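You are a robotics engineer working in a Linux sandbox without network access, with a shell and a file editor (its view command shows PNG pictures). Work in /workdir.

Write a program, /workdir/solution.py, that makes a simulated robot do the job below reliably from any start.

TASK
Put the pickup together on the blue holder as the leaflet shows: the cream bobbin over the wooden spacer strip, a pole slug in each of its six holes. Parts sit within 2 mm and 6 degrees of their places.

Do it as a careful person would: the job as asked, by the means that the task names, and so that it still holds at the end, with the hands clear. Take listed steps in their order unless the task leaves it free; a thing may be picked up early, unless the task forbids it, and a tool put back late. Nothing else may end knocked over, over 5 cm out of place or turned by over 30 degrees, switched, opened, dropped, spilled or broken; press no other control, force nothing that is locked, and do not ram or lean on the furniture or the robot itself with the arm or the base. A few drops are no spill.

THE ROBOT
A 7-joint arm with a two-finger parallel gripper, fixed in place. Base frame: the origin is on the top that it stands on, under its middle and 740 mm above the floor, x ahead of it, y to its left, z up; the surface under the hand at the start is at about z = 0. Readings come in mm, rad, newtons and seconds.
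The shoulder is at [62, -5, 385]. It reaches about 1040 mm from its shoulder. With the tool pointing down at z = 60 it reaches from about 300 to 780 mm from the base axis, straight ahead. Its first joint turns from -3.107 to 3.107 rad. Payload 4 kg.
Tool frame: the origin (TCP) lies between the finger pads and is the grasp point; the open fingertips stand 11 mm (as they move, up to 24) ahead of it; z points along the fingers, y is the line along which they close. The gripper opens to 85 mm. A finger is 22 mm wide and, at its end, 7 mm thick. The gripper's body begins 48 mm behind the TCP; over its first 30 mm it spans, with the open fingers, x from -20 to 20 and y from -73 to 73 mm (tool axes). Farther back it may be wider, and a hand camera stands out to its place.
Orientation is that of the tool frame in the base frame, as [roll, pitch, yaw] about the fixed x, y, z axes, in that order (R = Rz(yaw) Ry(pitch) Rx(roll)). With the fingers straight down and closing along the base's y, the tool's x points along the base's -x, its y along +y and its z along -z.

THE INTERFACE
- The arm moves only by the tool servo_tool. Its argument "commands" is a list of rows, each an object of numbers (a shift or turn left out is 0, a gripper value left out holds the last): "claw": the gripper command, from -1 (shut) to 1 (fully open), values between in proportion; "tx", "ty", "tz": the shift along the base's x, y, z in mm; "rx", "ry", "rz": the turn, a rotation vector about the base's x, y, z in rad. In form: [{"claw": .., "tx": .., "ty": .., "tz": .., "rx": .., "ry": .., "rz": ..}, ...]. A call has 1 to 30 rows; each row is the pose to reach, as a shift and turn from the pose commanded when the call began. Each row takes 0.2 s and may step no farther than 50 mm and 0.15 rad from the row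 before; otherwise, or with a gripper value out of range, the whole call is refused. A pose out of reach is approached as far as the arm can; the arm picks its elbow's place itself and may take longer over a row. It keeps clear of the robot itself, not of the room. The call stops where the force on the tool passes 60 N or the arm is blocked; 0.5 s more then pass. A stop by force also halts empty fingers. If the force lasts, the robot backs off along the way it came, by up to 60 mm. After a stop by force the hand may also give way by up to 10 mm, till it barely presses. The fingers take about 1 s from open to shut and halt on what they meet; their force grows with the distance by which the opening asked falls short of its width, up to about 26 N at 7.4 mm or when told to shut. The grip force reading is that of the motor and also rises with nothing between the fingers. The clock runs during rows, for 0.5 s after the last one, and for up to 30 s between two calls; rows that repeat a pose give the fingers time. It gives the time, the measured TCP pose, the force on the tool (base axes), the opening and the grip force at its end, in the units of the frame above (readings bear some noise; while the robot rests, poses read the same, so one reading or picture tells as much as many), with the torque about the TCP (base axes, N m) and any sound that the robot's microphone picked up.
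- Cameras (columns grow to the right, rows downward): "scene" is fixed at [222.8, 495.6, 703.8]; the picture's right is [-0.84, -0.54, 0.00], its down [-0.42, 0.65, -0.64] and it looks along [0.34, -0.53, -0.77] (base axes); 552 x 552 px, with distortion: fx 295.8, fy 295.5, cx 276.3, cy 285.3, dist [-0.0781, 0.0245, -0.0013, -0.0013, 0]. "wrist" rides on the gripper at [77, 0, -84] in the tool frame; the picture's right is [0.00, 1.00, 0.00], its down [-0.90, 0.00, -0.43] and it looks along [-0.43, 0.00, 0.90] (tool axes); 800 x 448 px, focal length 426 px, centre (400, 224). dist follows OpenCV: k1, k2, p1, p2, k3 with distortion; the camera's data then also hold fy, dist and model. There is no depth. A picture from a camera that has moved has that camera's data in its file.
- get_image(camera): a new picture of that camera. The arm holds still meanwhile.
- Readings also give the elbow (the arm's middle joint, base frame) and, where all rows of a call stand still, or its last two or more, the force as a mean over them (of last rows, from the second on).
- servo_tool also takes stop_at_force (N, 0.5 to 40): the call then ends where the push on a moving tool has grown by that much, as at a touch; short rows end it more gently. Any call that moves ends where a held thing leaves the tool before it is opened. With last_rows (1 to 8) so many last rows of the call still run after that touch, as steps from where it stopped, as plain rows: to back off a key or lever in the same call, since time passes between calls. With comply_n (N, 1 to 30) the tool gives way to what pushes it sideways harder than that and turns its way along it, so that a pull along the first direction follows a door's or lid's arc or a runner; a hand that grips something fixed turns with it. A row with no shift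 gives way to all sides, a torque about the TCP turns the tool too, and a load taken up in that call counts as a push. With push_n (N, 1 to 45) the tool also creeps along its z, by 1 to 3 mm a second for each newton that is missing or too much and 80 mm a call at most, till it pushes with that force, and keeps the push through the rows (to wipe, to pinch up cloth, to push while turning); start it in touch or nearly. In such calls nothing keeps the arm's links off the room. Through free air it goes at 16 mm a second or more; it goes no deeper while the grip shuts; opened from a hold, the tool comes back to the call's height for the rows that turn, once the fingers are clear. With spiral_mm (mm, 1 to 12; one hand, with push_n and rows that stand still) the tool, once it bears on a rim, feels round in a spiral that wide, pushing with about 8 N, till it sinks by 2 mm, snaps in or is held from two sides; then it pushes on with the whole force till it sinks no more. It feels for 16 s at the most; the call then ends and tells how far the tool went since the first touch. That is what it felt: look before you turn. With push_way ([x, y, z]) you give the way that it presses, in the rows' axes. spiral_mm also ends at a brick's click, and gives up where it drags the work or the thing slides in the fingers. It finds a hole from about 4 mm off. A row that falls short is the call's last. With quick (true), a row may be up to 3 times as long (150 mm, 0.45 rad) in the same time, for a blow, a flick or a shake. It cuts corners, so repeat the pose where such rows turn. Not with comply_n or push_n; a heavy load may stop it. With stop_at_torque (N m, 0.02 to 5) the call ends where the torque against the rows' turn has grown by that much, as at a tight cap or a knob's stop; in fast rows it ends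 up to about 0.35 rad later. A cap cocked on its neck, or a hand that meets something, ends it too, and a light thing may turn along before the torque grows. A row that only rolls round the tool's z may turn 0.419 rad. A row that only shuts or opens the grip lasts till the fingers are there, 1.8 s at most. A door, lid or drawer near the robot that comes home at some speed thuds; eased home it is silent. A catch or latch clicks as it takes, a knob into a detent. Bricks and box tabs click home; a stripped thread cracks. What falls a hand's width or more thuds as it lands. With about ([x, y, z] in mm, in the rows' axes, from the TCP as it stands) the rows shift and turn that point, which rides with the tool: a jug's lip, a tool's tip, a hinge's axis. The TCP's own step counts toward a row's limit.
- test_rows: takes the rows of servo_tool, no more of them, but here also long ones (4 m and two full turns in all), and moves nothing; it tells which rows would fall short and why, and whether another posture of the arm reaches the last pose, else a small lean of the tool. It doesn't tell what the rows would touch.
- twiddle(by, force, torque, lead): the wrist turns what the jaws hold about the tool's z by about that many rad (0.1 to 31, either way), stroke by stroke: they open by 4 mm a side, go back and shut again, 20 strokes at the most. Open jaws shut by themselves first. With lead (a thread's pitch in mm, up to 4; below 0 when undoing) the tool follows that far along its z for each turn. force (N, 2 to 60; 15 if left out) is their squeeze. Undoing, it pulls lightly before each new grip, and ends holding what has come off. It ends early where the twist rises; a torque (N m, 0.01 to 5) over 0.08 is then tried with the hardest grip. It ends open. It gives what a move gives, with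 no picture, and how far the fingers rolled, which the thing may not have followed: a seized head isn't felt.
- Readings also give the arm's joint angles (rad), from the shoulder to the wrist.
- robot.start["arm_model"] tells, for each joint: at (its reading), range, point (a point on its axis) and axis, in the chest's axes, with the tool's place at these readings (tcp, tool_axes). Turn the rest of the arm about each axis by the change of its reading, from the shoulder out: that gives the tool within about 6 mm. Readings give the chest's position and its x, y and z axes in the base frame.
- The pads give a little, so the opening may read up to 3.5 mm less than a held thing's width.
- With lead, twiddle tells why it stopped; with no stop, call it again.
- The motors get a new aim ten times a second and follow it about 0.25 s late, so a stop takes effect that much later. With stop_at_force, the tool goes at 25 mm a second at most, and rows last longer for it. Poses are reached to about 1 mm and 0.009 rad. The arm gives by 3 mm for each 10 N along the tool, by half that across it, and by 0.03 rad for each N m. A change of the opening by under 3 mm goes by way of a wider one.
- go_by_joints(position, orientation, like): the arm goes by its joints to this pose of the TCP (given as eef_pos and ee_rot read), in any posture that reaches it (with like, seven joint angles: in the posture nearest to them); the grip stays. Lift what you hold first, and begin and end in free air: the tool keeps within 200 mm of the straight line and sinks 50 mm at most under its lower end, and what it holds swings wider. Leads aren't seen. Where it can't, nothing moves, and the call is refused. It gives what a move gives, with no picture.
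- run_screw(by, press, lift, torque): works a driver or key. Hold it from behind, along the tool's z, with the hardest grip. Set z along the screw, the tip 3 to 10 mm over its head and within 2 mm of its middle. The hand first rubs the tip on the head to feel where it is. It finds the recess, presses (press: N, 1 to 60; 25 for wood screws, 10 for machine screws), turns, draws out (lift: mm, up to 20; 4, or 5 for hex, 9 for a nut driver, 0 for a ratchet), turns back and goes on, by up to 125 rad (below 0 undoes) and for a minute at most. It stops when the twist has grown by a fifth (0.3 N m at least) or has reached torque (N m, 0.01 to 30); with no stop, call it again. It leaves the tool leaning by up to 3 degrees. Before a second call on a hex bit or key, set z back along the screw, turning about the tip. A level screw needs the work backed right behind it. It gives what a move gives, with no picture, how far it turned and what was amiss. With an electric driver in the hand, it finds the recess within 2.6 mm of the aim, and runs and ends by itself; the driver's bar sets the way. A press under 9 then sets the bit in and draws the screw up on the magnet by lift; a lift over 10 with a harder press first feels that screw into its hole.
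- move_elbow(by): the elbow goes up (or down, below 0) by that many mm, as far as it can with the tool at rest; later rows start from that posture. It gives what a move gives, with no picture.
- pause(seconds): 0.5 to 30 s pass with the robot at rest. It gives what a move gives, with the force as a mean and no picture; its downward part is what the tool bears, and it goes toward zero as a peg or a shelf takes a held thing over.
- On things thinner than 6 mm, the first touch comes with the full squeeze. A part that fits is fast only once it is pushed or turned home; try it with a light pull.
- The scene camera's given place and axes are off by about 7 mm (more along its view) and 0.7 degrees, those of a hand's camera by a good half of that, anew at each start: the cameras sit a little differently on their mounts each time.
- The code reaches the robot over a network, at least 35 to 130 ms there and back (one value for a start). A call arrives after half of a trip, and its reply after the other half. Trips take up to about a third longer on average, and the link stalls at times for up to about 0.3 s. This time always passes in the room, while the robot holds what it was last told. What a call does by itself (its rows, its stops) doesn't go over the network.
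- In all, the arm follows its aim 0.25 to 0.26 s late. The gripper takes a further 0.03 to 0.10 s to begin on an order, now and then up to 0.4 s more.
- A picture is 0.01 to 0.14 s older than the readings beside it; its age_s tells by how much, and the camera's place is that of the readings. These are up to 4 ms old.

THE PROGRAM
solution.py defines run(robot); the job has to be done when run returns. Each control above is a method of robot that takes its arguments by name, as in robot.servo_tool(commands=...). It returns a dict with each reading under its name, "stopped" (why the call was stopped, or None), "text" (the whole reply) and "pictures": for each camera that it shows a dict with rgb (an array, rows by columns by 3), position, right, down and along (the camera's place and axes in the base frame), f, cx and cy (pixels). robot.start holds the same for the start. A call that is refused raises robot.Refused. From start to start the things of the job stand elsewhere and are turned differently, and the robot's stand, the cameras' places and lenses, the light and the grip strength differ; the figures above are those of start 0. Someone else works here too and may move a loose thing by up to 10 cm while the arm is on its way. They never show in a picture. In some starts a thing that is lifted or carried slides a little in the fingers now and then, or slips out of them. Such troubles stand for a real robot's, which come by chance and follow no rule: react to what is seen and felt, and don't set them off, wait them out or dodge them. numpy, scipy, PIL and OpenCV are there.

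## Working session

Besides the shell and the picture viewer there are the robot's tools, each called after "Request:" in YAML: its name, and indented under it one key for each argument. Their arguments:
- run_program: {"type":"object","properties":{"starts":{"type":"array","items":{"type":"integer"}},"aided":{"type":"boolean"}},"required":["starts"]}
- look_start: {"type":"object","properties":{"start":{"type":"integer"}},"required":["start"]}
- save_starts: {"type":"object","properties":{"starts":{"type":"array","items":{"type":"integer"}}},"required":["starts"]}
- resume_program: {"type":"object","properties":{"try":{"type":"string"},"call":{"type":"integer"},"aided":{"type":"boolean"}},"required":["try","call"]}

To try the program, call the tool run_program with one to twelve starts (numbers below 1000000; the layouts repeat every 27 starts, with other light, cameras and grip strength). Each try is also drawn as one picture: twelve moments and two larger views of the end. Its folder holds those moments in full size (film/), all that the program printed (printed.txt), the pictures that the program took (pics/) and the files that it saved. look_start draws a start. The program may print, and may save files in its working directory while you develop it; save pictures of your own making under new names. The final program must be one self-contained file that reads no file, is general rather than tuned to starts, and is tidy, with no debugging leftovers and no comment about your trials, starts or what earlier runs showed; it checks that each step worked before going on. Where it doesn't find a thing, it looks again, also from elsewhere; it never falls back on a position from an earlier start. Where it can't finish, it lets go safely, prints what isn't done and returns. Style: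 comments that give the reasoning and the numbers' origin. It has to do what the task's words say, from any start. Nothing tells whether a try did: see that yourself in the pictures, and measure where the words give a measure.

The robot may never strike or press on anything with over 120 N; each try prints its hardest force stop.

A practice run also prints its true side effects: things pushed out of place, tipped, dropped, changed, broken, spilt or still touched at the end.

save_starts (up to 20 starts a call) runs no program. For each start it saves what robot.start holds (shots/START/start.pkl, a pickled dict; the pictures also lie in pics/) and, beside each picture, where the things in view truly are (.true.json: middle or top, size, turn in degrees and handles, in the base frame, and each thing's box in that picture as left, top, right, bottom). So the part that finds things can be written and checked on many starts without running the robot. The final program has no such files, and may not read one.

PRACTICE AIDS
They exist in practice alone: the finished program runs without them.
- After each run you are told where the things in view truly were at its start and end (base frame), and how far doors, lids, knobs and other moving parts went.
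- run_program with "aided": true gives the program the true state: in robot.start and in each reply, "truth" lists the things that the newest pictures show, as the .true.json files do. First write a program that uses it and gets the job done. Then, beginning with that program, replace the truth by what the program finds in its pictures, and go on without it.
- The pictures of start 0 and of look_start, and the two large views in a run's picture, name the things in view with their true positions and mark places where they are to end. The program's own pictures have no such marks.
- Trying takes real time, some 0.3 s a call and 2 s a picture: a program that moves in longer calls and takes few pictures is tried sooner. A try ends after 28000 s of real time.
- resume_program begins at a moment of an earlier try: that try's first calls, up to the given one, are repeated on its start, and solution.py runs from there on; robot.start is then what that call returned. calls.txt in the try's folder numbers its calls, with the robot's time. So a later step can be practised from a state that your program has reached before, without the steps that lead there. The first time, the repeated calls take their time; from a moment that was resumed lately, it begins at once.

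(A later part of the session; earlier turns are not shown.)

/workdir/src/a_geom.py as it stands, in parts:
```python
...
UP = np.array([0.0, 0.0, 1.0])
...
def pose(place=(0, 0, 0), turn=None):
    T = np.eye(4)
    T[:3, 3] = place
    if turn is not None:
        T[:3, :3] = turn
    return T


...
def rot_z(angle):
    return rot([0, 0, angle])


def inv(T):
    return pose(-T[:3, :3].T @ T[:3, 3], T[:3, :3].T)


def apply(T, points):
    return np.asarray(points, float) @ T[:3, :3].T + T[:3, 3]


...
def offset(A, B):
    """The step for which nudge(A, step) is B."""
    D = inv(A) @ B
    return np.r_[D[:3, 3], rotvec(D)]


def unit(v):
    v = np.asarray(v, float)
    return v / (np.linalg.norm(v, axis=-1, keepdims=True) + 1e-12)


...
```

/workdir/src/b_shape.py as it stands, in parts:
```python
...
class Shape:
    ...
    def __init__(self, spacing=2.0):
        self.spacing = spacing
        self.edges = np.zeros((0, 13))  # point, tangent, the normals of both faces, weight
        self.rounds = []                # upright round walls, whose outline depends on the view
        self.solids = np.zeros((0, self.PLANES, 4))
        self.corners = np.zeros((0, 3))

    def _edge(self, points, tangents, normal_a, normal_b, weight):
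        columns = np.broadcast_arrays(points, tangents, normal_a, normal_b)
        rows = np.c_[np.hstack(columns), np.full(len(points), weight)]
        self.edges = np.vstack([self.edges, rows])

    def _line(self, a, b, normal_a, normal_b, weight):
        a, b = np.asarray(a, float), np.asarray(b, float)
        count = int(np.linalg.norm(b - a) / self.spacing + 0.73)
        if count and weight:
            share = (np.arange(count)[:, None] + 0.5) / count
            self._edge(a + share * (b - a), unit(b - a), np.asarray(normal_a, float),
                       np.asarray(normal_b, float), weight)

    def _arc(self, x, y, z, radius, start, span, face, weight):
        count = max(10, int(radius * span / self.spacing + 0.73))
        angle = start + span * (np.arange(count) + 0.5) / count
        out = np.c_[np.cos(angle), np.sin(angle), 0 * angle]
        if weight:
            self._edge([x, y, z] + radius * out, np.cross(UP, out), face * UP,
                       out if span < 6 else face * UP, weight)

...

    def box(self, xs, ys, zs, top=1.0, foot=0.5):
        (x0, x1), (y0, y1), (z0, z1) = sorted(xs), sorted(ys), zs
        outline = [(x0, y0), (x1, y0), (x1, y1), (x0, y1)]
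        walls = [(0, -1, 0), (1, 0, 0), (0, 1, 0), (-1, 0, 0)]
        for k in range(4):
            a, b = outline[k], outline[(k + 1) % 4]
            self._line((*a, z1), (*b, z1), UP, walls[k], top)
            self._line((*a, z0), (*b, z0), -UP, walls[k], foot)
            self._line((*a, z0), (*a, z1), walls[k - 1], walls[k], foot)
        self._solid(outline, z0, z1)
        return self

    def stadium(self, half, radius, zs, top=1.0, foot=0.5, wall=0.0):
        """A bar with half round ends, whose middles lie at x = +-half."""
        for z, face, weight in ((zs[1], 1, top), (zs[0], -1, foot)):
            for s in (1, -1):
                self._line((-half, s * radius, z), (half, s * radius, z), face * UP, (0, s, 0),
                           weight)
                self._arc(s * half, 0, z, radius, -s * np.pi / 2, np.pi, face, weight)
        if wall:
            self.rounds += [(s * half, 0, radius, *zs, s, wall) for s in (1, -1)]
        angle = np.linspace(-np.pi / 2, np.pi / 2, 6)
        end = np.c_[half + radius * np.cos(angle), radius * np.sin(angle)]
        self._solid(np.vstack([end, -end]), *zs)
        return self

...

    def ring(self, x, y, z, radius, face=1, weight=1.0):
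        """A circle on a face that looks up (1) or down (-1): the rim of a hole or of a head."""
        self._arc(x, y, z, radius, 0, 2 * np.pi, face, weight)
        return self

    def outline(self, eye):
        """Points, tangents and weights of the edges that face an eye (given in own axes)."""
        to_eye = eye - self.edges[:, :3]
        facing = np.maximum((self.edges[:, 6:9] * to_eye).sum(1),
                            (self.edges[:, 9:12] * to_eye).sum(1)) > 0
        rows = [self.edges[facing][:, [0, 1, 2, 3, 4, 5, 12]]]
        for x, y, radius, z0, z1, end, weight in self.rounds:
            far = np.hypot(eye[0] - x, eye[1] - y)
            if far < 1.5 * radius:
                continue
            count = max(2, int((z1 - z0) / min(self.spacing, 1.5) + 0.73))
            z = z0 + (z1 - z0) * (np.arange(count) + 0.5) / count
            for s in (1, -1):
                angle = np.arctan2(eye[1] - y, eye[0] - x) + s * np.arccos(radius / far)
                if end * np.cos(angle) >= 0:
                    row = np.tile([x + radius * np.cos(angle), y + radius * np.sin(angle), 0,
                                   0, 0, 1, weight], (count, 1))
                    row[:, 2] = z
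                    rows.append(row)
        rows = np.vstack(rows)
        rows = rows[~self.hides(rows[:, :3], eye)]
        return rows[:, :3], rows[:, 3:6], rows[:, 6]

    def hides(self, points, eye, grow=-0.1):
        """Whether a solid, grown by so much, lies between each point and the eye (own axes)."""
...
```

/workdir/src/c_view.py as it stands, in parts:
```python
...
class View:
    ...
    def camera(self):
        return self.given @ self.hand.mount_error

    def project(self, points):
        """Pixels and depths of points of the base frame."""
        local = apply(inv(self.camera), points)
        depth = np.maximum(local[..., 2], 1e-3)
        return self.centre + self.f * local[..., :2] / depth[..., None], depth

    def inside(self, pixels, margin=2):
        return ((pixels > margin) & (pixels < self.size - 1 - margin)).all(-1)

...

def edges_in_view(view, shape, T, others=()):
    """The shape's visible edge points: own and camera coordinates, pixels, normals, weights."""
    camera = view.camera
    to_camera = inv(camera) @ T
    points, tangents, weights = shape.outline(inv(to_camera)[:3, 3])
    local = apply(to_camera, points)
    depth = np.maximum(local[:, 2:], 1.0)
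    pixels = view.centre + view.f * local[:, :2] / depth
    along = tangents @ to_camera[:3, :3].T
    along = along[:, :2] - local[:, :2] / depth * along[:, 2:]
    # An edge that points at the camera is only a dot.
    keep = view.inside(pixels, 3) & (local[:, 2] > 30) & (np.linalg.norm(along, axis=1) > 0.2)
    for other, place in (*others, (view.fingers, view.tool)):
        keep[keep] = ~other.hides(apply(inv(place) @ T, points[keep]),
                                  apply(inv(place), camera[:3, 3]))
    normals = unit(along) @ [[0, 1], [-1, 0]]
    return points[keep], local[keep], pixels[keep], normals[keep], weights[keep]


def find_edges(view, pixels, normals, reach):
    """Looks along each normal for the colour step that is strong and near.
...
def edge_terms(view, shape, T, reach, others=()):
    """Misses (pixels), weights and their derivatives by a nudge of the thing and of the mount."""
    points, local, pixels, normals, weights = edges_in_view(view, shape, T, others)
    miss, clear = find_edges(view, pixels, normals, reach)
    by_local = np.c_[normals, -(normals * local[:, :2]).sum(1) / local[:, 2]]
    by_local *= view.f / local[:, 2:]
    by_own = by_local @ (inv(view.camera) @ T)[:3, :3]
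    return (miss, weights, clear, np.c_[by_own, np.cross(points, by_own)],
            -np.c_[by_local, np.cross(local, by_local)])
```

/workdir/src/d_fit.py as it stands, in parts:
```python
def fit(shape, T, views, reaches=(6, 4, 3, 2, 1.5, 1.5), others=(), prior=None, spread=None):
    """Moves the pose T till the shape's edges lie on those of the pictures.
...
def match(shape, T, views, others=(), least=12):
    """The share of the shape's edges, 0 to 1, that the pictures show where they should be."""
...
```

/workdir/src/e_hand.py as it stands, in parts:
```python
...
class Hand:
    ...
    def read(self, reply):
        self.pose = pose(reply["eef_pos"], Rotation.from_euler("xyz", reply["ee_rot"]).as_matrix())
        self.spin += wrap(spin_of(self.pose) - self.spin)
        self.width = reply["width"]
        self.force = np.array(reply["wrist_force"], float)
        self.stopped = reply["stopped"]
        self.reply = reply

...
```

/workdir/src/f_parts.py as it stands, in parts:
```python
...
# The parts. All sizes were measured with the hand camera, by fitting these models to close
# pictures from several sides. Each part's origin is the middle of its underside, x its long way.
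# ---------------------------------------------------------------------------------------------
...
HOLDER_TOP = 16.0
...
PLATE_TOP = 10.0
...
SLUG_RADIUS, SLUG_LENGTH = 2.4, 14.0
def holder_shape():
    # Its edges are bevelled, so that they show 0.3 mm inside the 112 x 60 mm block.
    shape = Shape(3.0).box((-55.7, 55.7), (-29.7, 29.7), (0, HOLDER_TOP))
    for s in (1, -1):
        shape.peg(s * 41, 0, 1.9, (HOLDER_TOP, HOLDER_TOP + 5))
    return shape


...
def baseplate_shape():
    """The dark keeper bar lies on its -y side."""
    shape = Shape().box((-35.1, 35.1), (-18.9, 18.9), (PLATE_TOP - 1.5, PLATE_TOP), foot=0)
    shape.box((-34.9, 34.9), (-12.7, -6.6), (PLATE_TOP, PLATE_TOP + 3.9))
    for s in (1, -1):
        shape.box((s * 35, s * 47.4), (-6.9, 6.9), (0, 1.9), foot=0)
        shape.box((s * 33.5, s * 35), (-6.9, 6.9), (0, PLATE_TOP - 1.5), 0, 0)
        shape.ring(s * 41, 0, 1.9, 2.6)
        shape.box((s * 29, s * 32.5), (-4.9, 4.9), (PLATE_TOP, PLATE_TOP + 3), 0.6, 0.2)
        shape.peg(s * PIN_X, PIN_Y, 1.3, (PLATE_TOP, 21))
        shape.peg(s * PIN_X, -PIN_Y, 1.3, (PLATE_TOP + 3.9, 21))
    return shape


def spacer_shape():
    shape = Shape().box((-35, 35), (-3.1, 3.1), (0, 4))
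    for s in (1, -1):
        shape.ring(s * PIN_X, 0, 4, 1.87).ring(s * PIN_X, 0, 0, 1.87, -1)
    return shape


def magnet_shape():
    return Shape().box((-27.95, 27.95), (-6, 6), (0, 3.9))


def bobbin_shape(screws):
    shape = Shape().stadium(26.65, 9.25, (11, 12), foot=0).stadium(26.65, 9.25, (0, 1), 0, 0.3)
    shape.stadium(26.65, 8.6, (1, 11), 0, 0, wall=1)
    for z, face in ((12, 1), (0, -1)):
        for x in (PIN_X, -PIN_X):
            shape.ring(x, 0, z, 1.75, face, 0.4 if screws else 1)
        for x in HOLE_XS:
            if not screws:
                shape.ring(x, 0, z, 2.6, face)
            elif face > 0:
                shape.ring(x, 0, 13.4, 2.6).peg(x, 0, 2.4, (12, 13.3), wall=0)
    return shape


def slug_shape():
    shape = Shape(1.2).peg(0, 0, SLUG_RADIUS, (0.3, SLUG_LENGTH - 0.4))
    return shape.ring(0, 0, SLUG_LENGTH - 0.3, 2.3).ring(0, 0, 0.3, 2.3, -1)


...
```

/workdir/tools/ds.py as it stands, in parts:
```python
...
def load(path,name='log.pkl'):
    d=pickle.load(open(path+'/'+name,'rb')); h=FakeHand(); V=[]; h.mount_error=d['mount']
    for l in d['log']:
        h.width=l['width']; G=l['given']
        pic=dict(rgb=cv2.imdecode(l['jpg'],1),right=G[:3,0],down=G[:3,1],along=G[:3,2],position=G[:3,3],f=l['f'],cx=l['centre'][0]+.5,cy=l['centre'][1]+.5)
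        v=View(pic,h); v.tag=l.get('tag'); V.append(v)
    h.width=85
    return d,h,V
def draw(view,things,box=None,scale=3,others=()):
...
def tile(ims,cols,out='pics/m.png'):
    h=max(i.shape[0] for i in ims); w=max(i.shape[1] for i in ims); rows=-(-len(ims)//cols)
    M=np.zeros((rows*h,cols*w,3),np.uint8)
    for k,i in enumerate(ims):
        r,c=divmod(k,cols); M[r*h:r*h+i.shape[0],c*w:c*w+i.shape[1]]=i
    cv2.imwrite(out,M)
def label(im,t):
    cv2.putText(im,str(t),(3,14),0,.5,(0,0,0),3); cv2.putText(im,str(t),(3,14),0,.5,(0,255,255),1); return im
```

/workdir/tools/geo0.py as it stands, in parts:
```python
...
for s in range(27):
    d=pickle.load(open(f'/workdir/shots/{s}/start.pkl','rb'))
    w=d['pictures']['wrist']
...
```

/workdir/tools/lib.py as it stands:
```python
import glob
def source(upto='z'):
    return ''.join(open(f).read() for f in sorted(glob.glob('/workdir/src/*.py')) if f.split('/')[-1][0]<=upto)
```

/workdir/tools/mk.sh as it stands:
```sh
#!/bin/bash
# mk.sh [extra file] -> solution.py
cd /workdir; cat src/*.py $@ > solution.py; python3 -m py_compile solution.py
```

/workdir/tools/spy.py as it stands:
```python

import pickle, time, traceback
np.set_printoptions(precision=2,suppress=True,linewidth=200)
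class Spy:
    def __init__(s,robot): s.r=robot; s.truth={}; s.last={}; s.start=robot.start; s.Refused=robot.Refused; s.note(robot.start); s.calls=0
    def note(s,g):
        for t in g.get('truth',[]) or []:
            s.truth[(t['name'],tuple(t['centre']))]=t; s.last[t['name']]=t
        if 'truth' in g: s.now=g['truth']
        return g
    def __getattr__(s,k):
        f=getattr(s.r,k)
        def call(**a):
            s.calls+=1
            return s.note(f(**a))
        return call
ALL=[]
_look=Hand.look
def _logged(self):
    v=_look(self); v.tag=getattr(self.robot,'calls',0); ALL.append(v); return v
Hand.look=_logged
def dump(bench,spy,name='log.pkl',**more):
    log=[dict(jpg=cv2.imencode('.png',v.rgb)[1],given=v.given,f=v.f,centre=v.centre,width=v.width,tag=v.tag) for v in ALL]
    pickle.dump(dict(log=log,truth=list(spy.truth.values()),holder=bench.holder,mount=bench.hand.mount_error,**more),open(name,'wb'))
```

View /workdir/pics/m.png

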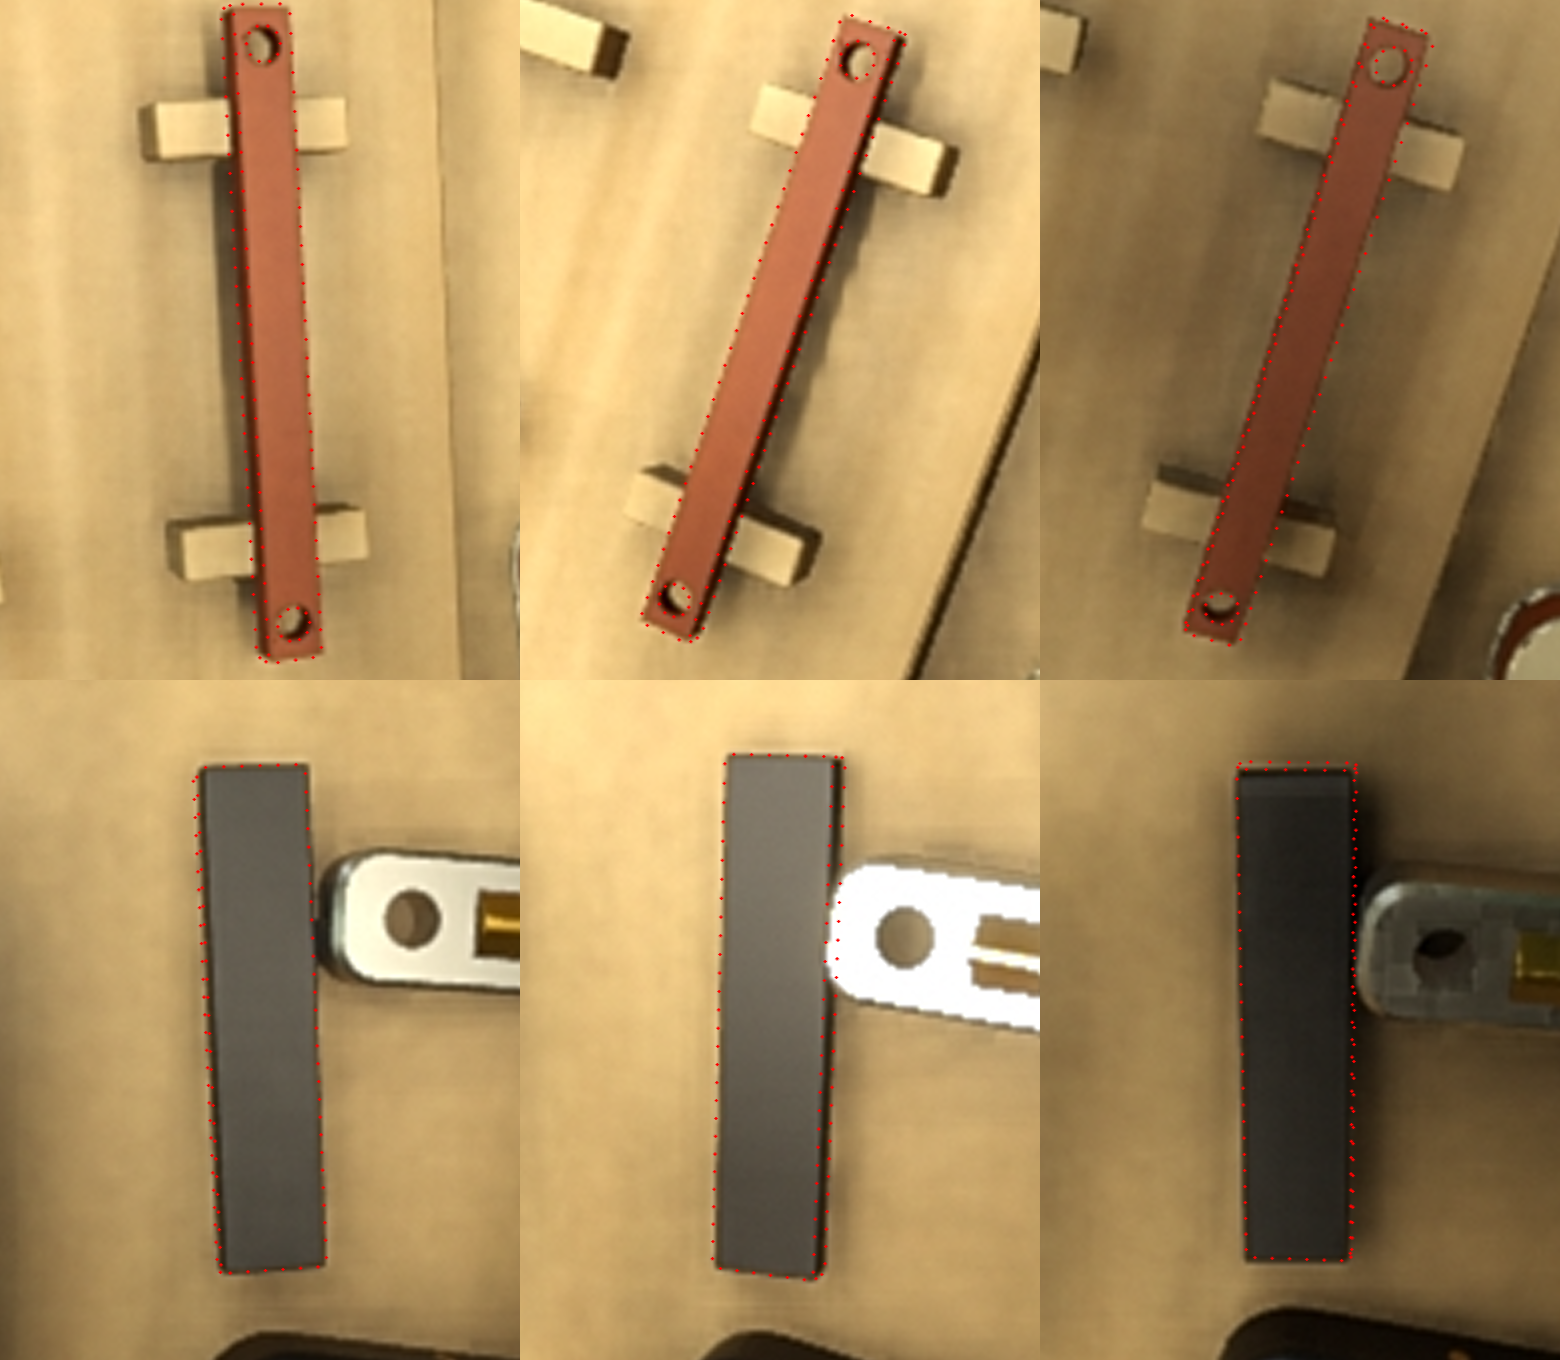

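```bash
cd /workdir; python3 - <<'E'
import pickle
print([ 'dist' in pickle.load(open(f'shots/{s}/start.pkl','rb'))['pictures']['wrist'] for s in range(27)].count(True), [round(pickle.load(open(f'shots/{s}/start.pkl','rb'))['pictures']['wrist']['f']) for s in range(27)])
s=open('src/b_shape.py').read()
s=s.replace("self.edges = np.zeros((0, 13))  # point, tangent, the normals of both faces, weight","self.edges = np.zeros((0, 14))  # point, tangent, both faces' normals, weight, wall height")
s=s.replace('''    def _edge(self, points, tangents, normal_a, normal_b, weight):
        columns = np.broadcast_arrays(points, tangents, normal_a, normal_b)
        rows = np.c_[np.hstack(columns), np.full(len(points), weight)]
''','''    def _edge(self, points, tangents, normal_a, normal_b, weight, height):
        columns = np.broadcast_arrays(points, tangents, normal_a, normal_b)
        rows = np.c_[np.hstack(columns), np.tile([weight, height], (len(points), 1))]
''')
s=s.replace("def _line(self, a, b, normal_a, normal_b, weight):","def _line(self, a, b, normal_a, normal_b, weight, height):")
s=s.replace("np.asarray(normal_b, float), weight)","np.asarray(normal_b, float), weight, height)")
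s=s.replace("def _arc(self, x, y, z, radius, start, span, face, weight):","def _arc(self, x, y, z, radius, start, span, face, weight, height):")
s=s.replace("out if span < 6 else face * UP, weight)","out if height else face * UP, weight, height)")
s=s.replace("def box(self, xs, ys, zs, top=1.0, foot=0.5):","def box(self, xs, ys, zs, top=1.0, foot=1.0):")
s=s.replace("UP, walls[k], top)","UP, walls[k], top, z1 - z0)").replace("-UP, walls[k], foot)","-UP, walls[k], foot, z1 - z0)").replace("walls[k - 1], walls[k], foot)","walls[k - 1], walls[k], foot, z1 - z0)")
s=s.replace("top=1.0, foot=0.5, wall=0.0","top=1.0, foot=1.0, wall=0.0")
s=s.replace("""                           weight)
                self._arc(s * half, 0, z, radius, -s * np.pi / 2, np.pi, face, weight)""","""                           weight, zs[1] - zs[0])
                self._arc(s * half, 0, z, radius, -s * np.pi / 2, np.pi, face, weight,
                          zs[1] - zs[0])""")
a=s.index("    def ring("); b=s.index("        for x, y, radius, z0, z1, end, weight in self.rounds")
s=s[:a]+'''    def ring(self, x, y, z, radius, face=1, weight=1.0, height=0.0):
        """A circle on a face that looks up (1) or down (-1): a hole's rim, or a peg's so high."""
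        self._arc(x, y, z, radius, 0, 2 * np.pi, face, weight, height)
        return self

    def outline(self, eye, blur):
        """Points, tangents and weights of the edges that an eye (given in own axes) sees.

        An edge inside the outline is left out where its wall looks narrower than the blur (mm):
        the search would take the wall's other edge for it.
        """
        points, tangents, normal_a, normal_b, weight, height = np.split(
            self.edges, [3, 6, 9, 12, 13], axis=1)
        to_eye = unit(eye - points)
        facing = np.c_[(normal_a * to_eye).sum(1), (normal_b * to_eye).sum(1)]
        inner = (facing.min(1) > 0) & (height[:, 0] > 0)
        seen = (facing.max(1) > 0) & ~(inner & (height[:, 0] * facing[:, 1] < blur))
        rows = [np.c_[points, tangents, weight][seen]]
'''+s[b:]
open('src/b_shape.py','w').write(s)
s=open('src/c_view.py').read()
s=s.replace("def edges_in_view(view, shape, T, others=()):","def edges_in_view(view, shape, T, others=(), reach=1.5):")
s=s.replace("shape.outline(inv(to_camera)[:3, 3])","shape.outline(inv(to_camera)[:3, 3],\n                                              (reach + 3) * abs(to_camera[2, 3]) / view.f)")
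s=s.replace("edges_in_view(view, shape, T, others)\n    miss, clear = find_edges(view, pixels, normals, reach)","edges_in_view(view, shape, T, others, reach)\n    miss, clear = find_edges(view, pixels, normals, reach)")
open('src/c_view.py','w').write(s)
s=open('src/f_parts.py').read()
s=s.replace("(PLATE_TOP - 1.5, PLATE_TOP), foot=0)","(PLATE_TOP - 1.5, PLATE_TOP))").replace("(0, 1.9), foot=0)","(0, 1.9))")
s=s.replace("stadium(26.65, 9.25, (11, 12), foot=0).stadium(26.65, 9.25, (0, 1), 0, 0.3)","stadium(26.65, 9.25, (11, 12)).stadium(26.65, 9.25, (0, 1), 0.5, 0.5)")
s=s.replace("return shape.ring(0, 0, SLUG_LENGTH - 0.3, 2.3).ring(0, 0, 0.3, 2.3, -1)","shape.ring(0, 0, SLUG_LENGTH - 0.3, 2.3, 1, height=SLUG_LENGTH)\n    return shape.ring(0, 0, 0.3, 2.3, -1, height=SLUG_LENGTH)")
s=s.replace("(0, HOLDER_TOP))","(0, HOLDER_TOP), foot=0.5)")
open('src/f_parts.py','w').write(s)
E
cat > /tmp/t.py <<'E'
exec(open('/workdir/tools/ds.py').read())
SH={'pickup baseplate':(baseplate_shape(),22),'spacer strip':(spacer_shape(),4),'bar magnet':(magnet_shape(),4),'black bobbin':(bobbin_shape(True),12),'cream bobbin':(bobbin_shape(False),12),'pole slug':(slug_shape(),14)}
res={}
for r in ('016_start30','016_start57','014_start3','013_start1','013_start4','013_start12'):
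    d,h,V=load('runs/'+r); H=d['holder']; V=[v for v in V if v.tag is None or v.tag<=57]; seen=set()
    for t in d['truth']:
        if t['name'] not in SH or t['tilt'] or (t['name'] in seen and 'slug' not in t['name']): continue
        seen.add(t['name']); sh,hg=SH[t['name']]
        z=t['centre'][2]-hg/2; lv=np.array([0,8.6,16.6]); 
        if np.abs(lv-z).min()>.6 or (r[:3]!='013' and np.abs(apply(inv(H),t['centre'])[:2]).max()<45): continue
        P=pose([*t['centre'][:2],lv[np.abs(lv-z).argmin()]],rot_z(np.radians(t['yaw'])))
        W=[v for v in V if v.inside(v.project(P[:3,3])[0]) and v.project(P[:3,3])[1]<330]
        Q=fit(sh,P,W,(3,2,2,1.5,1.5),spread=[2,2,2,.05,.05,.05] if 'slug' not in t['name'] else [2,2,2,.001,.001,.001]); o=offset(P,Q)
        res.setdefault(t['name'],[]).append(np.r_[o[:3],np.degrees(o[3:]),match(sh,Q,W),len(W)])
for k,v in res.items(): print(k); print(np.array(v))
E
python3 /tmp/t.py
```

```text
0 [426, 426, 426, 426, 426, 426, 426, 426, 426, 426, 426, 426, 426, 426, 426, 426, 426, 426, 426, 426, 426, 426, 426, 426, 426, 426, 426]
pickup baseplate
[[-0.3   0.03  0.06 -0.16 -0.16 -0.18  0.65 10.  ]
 [ 0.2   0.6  -0.6  -0.01 -0.41 -0.25  0.53  9.  ]
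 [ 0.08  0.03 -0.42  0.14 -0.44 -0.21  0.62  9.  ]]
bar magnet
[[ 0.21  0.53  0.11  5.12  0.15 -0.21  0.76 10.  ]
 [ 0.8   0.35  0.12  7.09  0.31 -0.16  0.68 11.  ]
 [ 0.08  0.12  0.05  7.5   0.26 -0.26  0.78 12.  ]
 [-0.12  0.25 -0.07 -1.66 -0.35  0.07  0.71 11.  ]
 [-0.6  -0.32  0.37  1.33 -0.24  0.25  0.76 14.  ]]
spacer strip
[[ 0.09 -0.29  0.62 -0.38 -0.1   0.04  0.68 11.  ]
 [-0.41 -0.09  0.48 -1.28  0.34 -0.06  0.57 11.  ]
 [ 0.08  0.15  0.23 -0.07 -0.01 -0.06  0.69 11.  ]
 [-0.23 -0.51 -0.5  -3.63  0.    0.04  0.54  8.  ]
 [ 0.29 -0.06  0.49  0.14 -0.06  0.07  0.74 10.  ]
 [-0.19  0.33  0.71 -2.51  0.17 -0.    0.56 11.  ]]
black bobbin
[[ 0.23  0.43  0.39  0.2  -0.16 -0.03  0.71 14.  ]
 [ 0.47 -0.1  -0.46  0.15 -0.33 -0.05  0.6  14.  ]
 [-0.11  0.07 -0.11  0.33 -0.06 -0.04  0.71 15.  ]
 [-0.06 -0.25 -0.01  0.4   0.11  0.02  0.63 11.  ]
 [ 0.39  0.81 -0.09  0.82 -0.01 -0.24  0.74  7.  ]]
cream bobbin
[[ 0.07 -0.18  0.17 -1.23  0.03 -0.18  0.74 13.  ]
 [-0.46  0.04  0.04 -1.55 -0.23 -0.11  0.66 14.  ]
 [ 0.2   0.24 -0.06 -1.73 -0.15 -0.25  0.77 15.  ]
 [-0.12 -0.13  0.45 -2.38 -0.35 -0.46  0.75 10.  ]
 [-0.1   0.73  0.37  0.91  0.04 -0.04  0.64 17.  ]]
pole slug
[[-0.08 -0.61 -0.04 -0.    0.   -0.    0.62  9.  ]
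 [-0.59  0.49  0.06  0.    0.   -0.    0.63 10.  ]
 [ 0.67 -0.5  -0.01  0.    0.   -0.    0.53 17.  ]
 [ 0.39 -0.15  0.46  0.   -0.    0.    0.62 14.  ]
 [-0.85 -0.16  0.08 -0.    0.    0.    0.62  7.  ]
 [ 0.02  0.23  0.29 -0.   -0.   -0.    0.6  16.  ]
 [-0.64 -0.09 -0.21 -0.    0.    0.    0.47  9.  ]
 [ 0.14 -0.13 -0.39  0.    0.   -0.    0.41 10.  ]
 [-0.04 -0.52 -0.81  0.   -0.   -0.    0.42 16.  ]
 [ 0.37 -0.14  0.03 -0.   -0.   -0.    0.48 16.  ]
 [-0.37 -0.17 -0.26  0.   -0.01  0.    0.48 14.  ]
 [-0.32 -0.05 -0.47  0.   -0.   -0.    0.45  7.  ]
 [ 0.39 -0.04 -0.42 -0.   -0.   -0.    0.51 17.  ]
 [-0.22  0.05  0.15 -0.    0.    0.    0.59 17.  ]
 [ 0.15  0.26  0.17 -0.   -0.   -0.    0.6  17.  ]
 [-0.15  0.15 -0.36 -0.   -0.    0.    0.62  9.  ]
 [-0.48 -0.06 -0.58 -0.    0.   -0.    0.59 10.  ]
 [-0.26 -0.5  -0.72 -0.    0.   -0.    0.57  8.  ]
 [-0.2  -0.23  0.15 -0.   -0.    0.    0.53  8.  ]
 [ 0.24  0.18 -0.41  0.    0.   -0.    0.59 11.  ]
 [ 0.09 -0.05 -0.52 -0.    0.    0.    0.55 11.  ]
 [-0.16 -0.02 -0.45  0.   -0.   -0.    0.54 10.  ]
 [-0.25 -0.03  0.1  -0.   -0.    0.    0.59 13.  ]
 [-0.46  0.57 -0.01 -0.    0.    0.    0.56  9.  ]
 [-0.97  0.21 -0.37  0.    0.   -0.    0.62  6.  ]
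 [-0.04  0.3  -0.12  0.   -0.   -0.    0.71  6.  ]
 [ 0.34  0.29  0.32  0.    0.   -0.    0.59 11.  ]
 [-0.04  0.67  0.47  0.   -0.   -0.    0.66 12.  ]
 [-0.17  0.18 -0.05 -0.   -0.    0.    0.67  8.  ]
 [-0.31 -0.06  0.06  0.    0.   -0.    0.66  9.  ]
 [-0.61 -0.    0.14  0.    0.   -0.    0.64 16.  ]
 [ 0.21 -0.98 -0.23 -0.   -0.    0.    0.61 16.  ]
 [-0.18 -0.03 -0.51 -0.   -0.   -0.    0.64 10.  ]
 [-0.82 -0.03 -0.22 -0.    0.    0.    0.64  5.  ]]
```

```bash
cd /workdir; cat > /tmp/p.py <<'E'

def run(robot):
    print(robot.start['text'])
E
tools/mk.sh tools/spy.py /tmp/p.py
```

```text
(no output)
```

Request:
resume_program:
  try: "016_start30"
  call: 170

```text
start 30: the program ran to its end; ended at 172 s after 0 calls; force stops 0; side effects: pu black is still touched; picture: runs/019_start30/film.png
truly, at the start (base frame, mm): pickup baseplate middle [636.0, 444.0, 20.0], turned -76.0 degrees; bar magnet middle [618.0, 240.0, 2.0], turned 9.0 degrees; spacer strip middle [660.0, 331.0, 19.0], turned -180.0 degrees; black bobbin middle [342.0, 318.0, 15.0], turned 35.0 degrees; cream bobbin middle [601.0, 283.0, 6.0], turned -175.0 degrees; pole slug middle [523.0, 521.0, 7.0], turned 180.0 degrees; pole slug middle [455.0, 508.0, 7.0], turned 6.0 degrees; pole slug middle [500.0, 300.0, 7.0], turned 141.0 degrees; pole slug middle [378.0, 387.0, 16.0], turned 140.0 degrees; pole slug middle [281.0, 434.0, 7.0], turned -78.0 degrees; green mailer front wall middle [150.0, 257.0, 2.0], turned to 0.0 degrees (shut 90.0, open 0.0); green mailer right front ear middle [33.0, 256.0, 2.0], turned to -0.0 degrees (shut 90.0, open 0.0); green mailer left front ear middle [267.0, 256.0, 2.0], turned to -0.0 degrees (shut 90.0, open 0.0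); green mailer middle [150.0, 175.0, 2.0], turned 180.0 degrees; green mailer right outer wall middle [21.0, 175.0, 2.0], turned to -0.0 degrees (shut 90.0, open 0.0); green mailer right wall top middle [-13.0, 175.0, 2.0], turned to -0.0 degrees (shut 90.0, open 0.0)
truly, at the end (base frame, mm): pickup baseplate middle [520.0, 395.0, 36.0], turned 180.0 degrees; spacer strip middle [660.0, 331.0, 19.0], turned 180.0 degrees; black bobbin middle [498.0, 394.0, 69.0], turned 4.0 degrees; cream bobbin middle [601.0, 283.0, 6.0], turned -175.0 degrees; pole slug middle [523.0, 521.0, 7.0], turned 180.0 degrees; pole slug middle [455.0, 508.0, 7.0], turned 6.0 degrees; pole slug middle [500.0, 300.0, 7.0], turned 141.0 degrees; pole slug middle [378.0, 387.0, 16.0], turned 140.0 degrees; pole slug middle [581.0, 339.0, 16.0], turned 31.0 degrees; pickup holder middle [520.0, 395.0, 20.0], turned 180.0 degrees; pickup parts board middle [520.0, 395.0, 9.0], turned 180.0 degrees; knob box middle [455.0, 250.0, 11.0], turned 176.0 degrees; string box middle [455.0, 172.0, 9.0], turned -177.0 degrees; green mailer left inner wall middle [346.0, 175.0, 2.0], turned to -0.0 degrees (shut 90.0, open 0.0); green mailer left front ear middle [267.0, 256.0, 2.0], turned to -0.0 degrees (shut 90.0, open 0.0); green mailer left wall top middle [313.0, 175.0, 2.0], turned to -0.0 degrees (shut 90.0, open 0.0)
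truly, parts that move: green mailer front wall turns from 90 (shut) to 0 (open) degrees: 0 at the start, 0 to 0 on the way, 0 at the end; green mailer right front ear turns from 90 (shut) to 0 (open) degrees: -0 at the start, -0 to -0 on the way, -0 at the end; green mailer left front ear turns from 90 (shut) to 0 (open) degrees: -0 at the start, -0 to -0 on the way, -0 at the end; green mailer right outer wall turns from 90 (shut) to 0 (open) degrees: -0 at the start, -0 to -0 on the way, -0 at the end; green mailer right wall top turns from 90 (shut) to 0 (open) degrees: -0 at the start, -0 to -0 on the way, -0 at the end; green mailer left inner wall turns from 90 (shut) to 0 (open) degrees: -0 at the start, -0 to -0 on the way, -0 at the end; green mailer left wall top turns from 90 (shut) to 0 (open) degrees: -0 at the start, -0 to -0 on the way, -0 at the end; green mailer left outer wall turns from 90 (shut) to 0 (open) degrees: -0 at the start, -0 to -0 on the way, -0 at the end
clock: 171.8
eef_pos: [497.7, 393.8, 93.4]
ee_rot: [3.136, 0.007, 0.063]
wrist_force: [0.1, -0.3, -0.6]
ft_torque: [0.01, -0.01, 0.01]
width: 18.3
gripper_force: 27.2
joint angles: [1.295, 1.543, 1.625, 1.314, 1.59, -1.637, -3.06]
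elbow: [188.5, 403.5, 391.0]
out of reach, approached as far as the arm can: row 7 (row 7: joint 7 at its end (1 is at the shoulder); short by 24.0 mm and 0.07 rad)
joints allow a turn about the tool's z of: [0.0, -6.109]
chest position: [-0.0, -0.1, 384.9]
chest axes: [[1.0, 0.0, 0.0], [0.0, 1.0, 0.0], [0.0, 0.0, 1.0]]
```

```bash
cd /workdir; cat > /tmp/p.py <<'E'

def run(robot):
    r=robot.test_rows(commands=[dict(tx=20,rz=-0.3),dict(tx=20,rz=-0.6)]); print({k:v for k,v in r.items()})
    r=robot.test_rows(commands=[dict(tx=0,rz=0.3),dict(tx=20,rz=1.6),dict(tx=20,rz=3.1),dict(tx=20,rz=-1.6)]); print({k:v for k,v in r.items()})
    r=robot.test_rows(commands=[dict(tx=400,rz=0.3)]); print({k:v for k,v in r.items()})
    r=robot.servo_tool(commands=[dict(tz=20,rz=0.1)]); print({k:v for k,v in r.items() if k!='text'})
    for k in range(2):
        r=robot.move_elbow(by=300); print(r['text'])
E
tools/mk.sh tools/spy.py /tmp/p.py
```

```text
(no output)
```

Request:
resume_program:
  try: "016_start30"
  call: 170

```text
start 30: the program ran to its end; ended at 175 s after 6 calls; force stops 0; side effects: pu black is still touched; picture: runs/020_start30/film.png
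truly, at the start (base frame, mm): pickup baseplate middle [636.0, 444.0, 20.0], turned -76.0 degrees; bar magnet middle [618.0, 240.0, 2.0], turned 9.0 degrees; spacer strip middle [660.0, 331.0, 19.0], turned -180.0 degrees; black bobbin middle [342.0, 318.0, 15.0], turned 35.0 degrees; cream bobbin middle [601.0, 283.0, 6.0], turned -175.0 degrees; pole slug middle [523.0, 521.0, 7.0], turned 180.0 degrees; pole slug middle [455.0, 508.0, 7.0], turned 6.0 degrees; pole slug middle [500.0, 300.0, 7.0], turned 141.0 degrees; pole slug middle [378.0, 387.0, 16.0], turned 140.0 degrees; pole slug middle [281.0, 434.0, 7.0], turned -78.0 degrees; green mailer front wall middle [150.0, 257.0, 2.0], turned to 0.0 degrees (shut 90.0, open 0.0); green mailer right front ear middle [33.0, 256.0, 2.0], turned to -0.0 degrees (shut 90.0, open 0.0); green mailer left front ear middle [267.0, 256.0, 2.0], turned to -0.0 degrees (shut 90.0, open 0.0); green mailer middle [150.0, 175.0, 2.0], turned 180.0 degrees; green mailer right outer wall middle [21.0, 175.0, 2.0], turned to -0.0 degrees (shut 90.0, open 0.0); green mailer right wall top middle [-13.0, 175.0, 2.0], turned to -0.0 degrees (shut 90.0, open 0.0)
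truly, at the end (base frame, mm): pickup baseplate middle [520.0, 395.0, 36.0], turned 180.0 degrees; bar magnet middle [618.0, 240.0, 2.0], turned 9.0 degrees; spacer strip middle [660.0, 331.0, 19.0], turned 180.0 degrees; black bobbin middle [498.0, 393.0, 89.0], turned 9.0 degrees; cream bobbin middle [601.0, 283.0, 6.0], turned -175.0 degrees; pole slug middle [523.0, 521.0, 7.0], turned 180.0 degrees; pole slug middle [455.0, 508.0, 7.0], turned 6.0 degrees; pole slug middle [500.0, 300.0, 7.0], turned 141.0 degrees; pole slug middle [378.0, 387.0, 16.0], turned 140.0 degrees; pole slug middle [581.0, 339.0, 16.0], turned 31.0 degrees; pickup holder middle [520.0, 395.0, 20.0], turned 180.0 degrees; pickup parts board middle [520.0, 395.0, 9.0], turned 180.0 degrees; knob box middle [455.0, 250.0, 11.0], turned 176.0 degrees; tailpiece middle [570.0, 190.0, 7.0], turned 177.0 degrees; string box middle [455.0, 172.0, 9.0], turned -177.0 degrees; green mailer left inner wall middle [346.0, 175.0, 2.0], turned to -0.0 degrees (shut 90.0, open 0.0)
truly, parts that move: green mailer front wall turns from 90 (shut) to 0 (open) degrees: 0 at the start, 0 to 0 on the way, 0 at the end; green mailer right front ear turns from 90 (shut) to 0 (open) degrees: -0 at the start, -0 to -0 on the way, -0 at the end; green mailer left front ear turns from 90 (shut) to 0 (open) degrees: -0 at the start, -0 to -0 on the way, -0 at the end; green mailer right outer wall turns from 90 (shut) to 0 (open) degrees: -0 at the start, -0 to -0 on the way, -0 at the end; green mailer right wall top turns from 90 (shut) to 0 (open) degrees: -0 at the start, -0 to -0 on the way, -0 at the end; green mailer left inner wall turns from 90 (shut) to 0 (open) degrees: -0 at the start, -0 to -0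 on the way, -0 at the end; green mailer left wall top turns from 90 (shut) to 0 (open) degrees: -0 at the start, -0 to -0 on the way, -0 at the end
{'stopped': None, 'text': 'would fall short: row 1, 2 (row 1: joint 7 at its end (1 is at the shoulder); short by 20.0 mm and 0.314 rad; another posture of the arm reaches the last pose)', 'would fall short': 'row 1, 2 (row 1: joint 7 at its end (1 is at the shoulder); short by 20.0 mm and 0.314 rad; another posture of the arm reaches the last pose)', 'pictures': {}}
{'stopped': None, 'text': 'would fall short: row 4 (row 4: joint 7 at its end (1 is at the shoulder); short by 2.0 mm and 1.623 rad; another posture of the arm reaches the last pose)', 'would fall short': 'row 4 (row 4: joint 7 at its end (1 is at the shoulder); short by 2.0 mm and 1.623 rad; another posture of the arm reaches the last pose)', 'pictures': {}}
{'stopped': None, 'text': 'would fall short: row 1 (row 1: joint 7 at its end (1 is at the shoulder); short by 387.0 mm and 0.279 rad; no clear posture reaches the last pose from here)', 'would fall short': 'row 1 (row 1: joint 7 at its end (1 is at the shoulder); short by 387.0 mm and 0.279 rad; no clear posture reaches the last pose from here)', 'pictures': {}}
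{'stopped': None, 'clock': 172.7, 'eef_pos': [498.6, 393.0, 113.1], 'ee_rot': [3.137, 0.007, 0.164], 'wrist_force': [0.1, -0.4, -0.4], 'ft_torque': [-0.02, 0.0, -0.02], 'width': 18.3, 'gripper_force': 26.3, 'joint angles': [1.293, 1.51, 1.635, 1.309, 1.62, -1.655, -2.958], 'elbow': [185.9, 398.7, 403.3], "joints allow a turn about the tool's z of": [0.0, -5.934], 'chest position': [-0.0, -0.1, 384.9], 'chest axes': [[1.0, 0.0, 0.0], [0.0, 1.0, 0.0], [0.0, 0.0, 1.0]], 'pictures': {}}
clock: 174.4
eef_pos: [498.1, 393.5, 113.3]
ee_rot: [3.137, 0.007, 0.164]
wrist_force: [0.2, -0.8, -0.3]
ft_torque: [0.02, -0.02, 0.0]
width: 18.3
gripper_force: 26.8
joint angles: [1.234, 1.237, 1.157, 1.307, 2.023, -1.292, -3.042]
elbow: [199.7, 373.9, 513.6]
out of reach, approached as far as the arm can: row 1
chest position: [-0.0, -0.1, 384.9]
chest axes: [[1.0, 0.0, 0.0], [0.0, 1.0, 0.0], [0.0, 0.0, 1.0]]
clock: 175.3
eef_pos: [498.1, 393.4, 113.1]
ee_rot: [3.137, 0.009, 0.162]
wrist_force: [-0.5, 0.2, 0.4]
ft_torque: [-0.02, 0.02, 0.04]
width: 18.3
gripper_force: 27.1
joint angles: [1.223, 1.22, 1.119, 1.306, 2.056, -1.267, -3.056]
elbow: [202.4, 369.3, 527.1]
out of reach, approached as far as the arm can: row 1
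chest position: [-0.0, -0.1, 384.9]
chest axes: [[1.0, 0.0, 0.0], [0.0, 1.0, 0.0], [0.0, 0.0, 1.0]]
```

```bash
cd /workdir
cat > /tmp/t.py <<'E'
exec(open('/workdir/tools/ds.py').read())
ims=[]
for r in ('013_start4','013_start12','016_start57'):
    d,h,V=load('runs/'+r); V=[v for v in V if v.tag is None or v.tag<=57]
    for t in [t for t in d['truth'] if 'slug' in t['name']][:4]:
        p=np.array(t['centre'],float)
        W=[v for v in V if v.inside(v.project(p)[0],20) and v.project(p)[1]<330 and not v.fingers.hides(apply(inv(v.tool),[p]),apply(inv(v.tool),v.camera[:3,3]))[0]]
        W=(W*3)[-12:]
        for v in W: ims.append(label(draw(v,[],(v.project(p)[0],(42,36)),3),f"{t['tilt']}"))
tile(ims,12)
E
python3 /tmp/t.py
```

```text
(no output)
```

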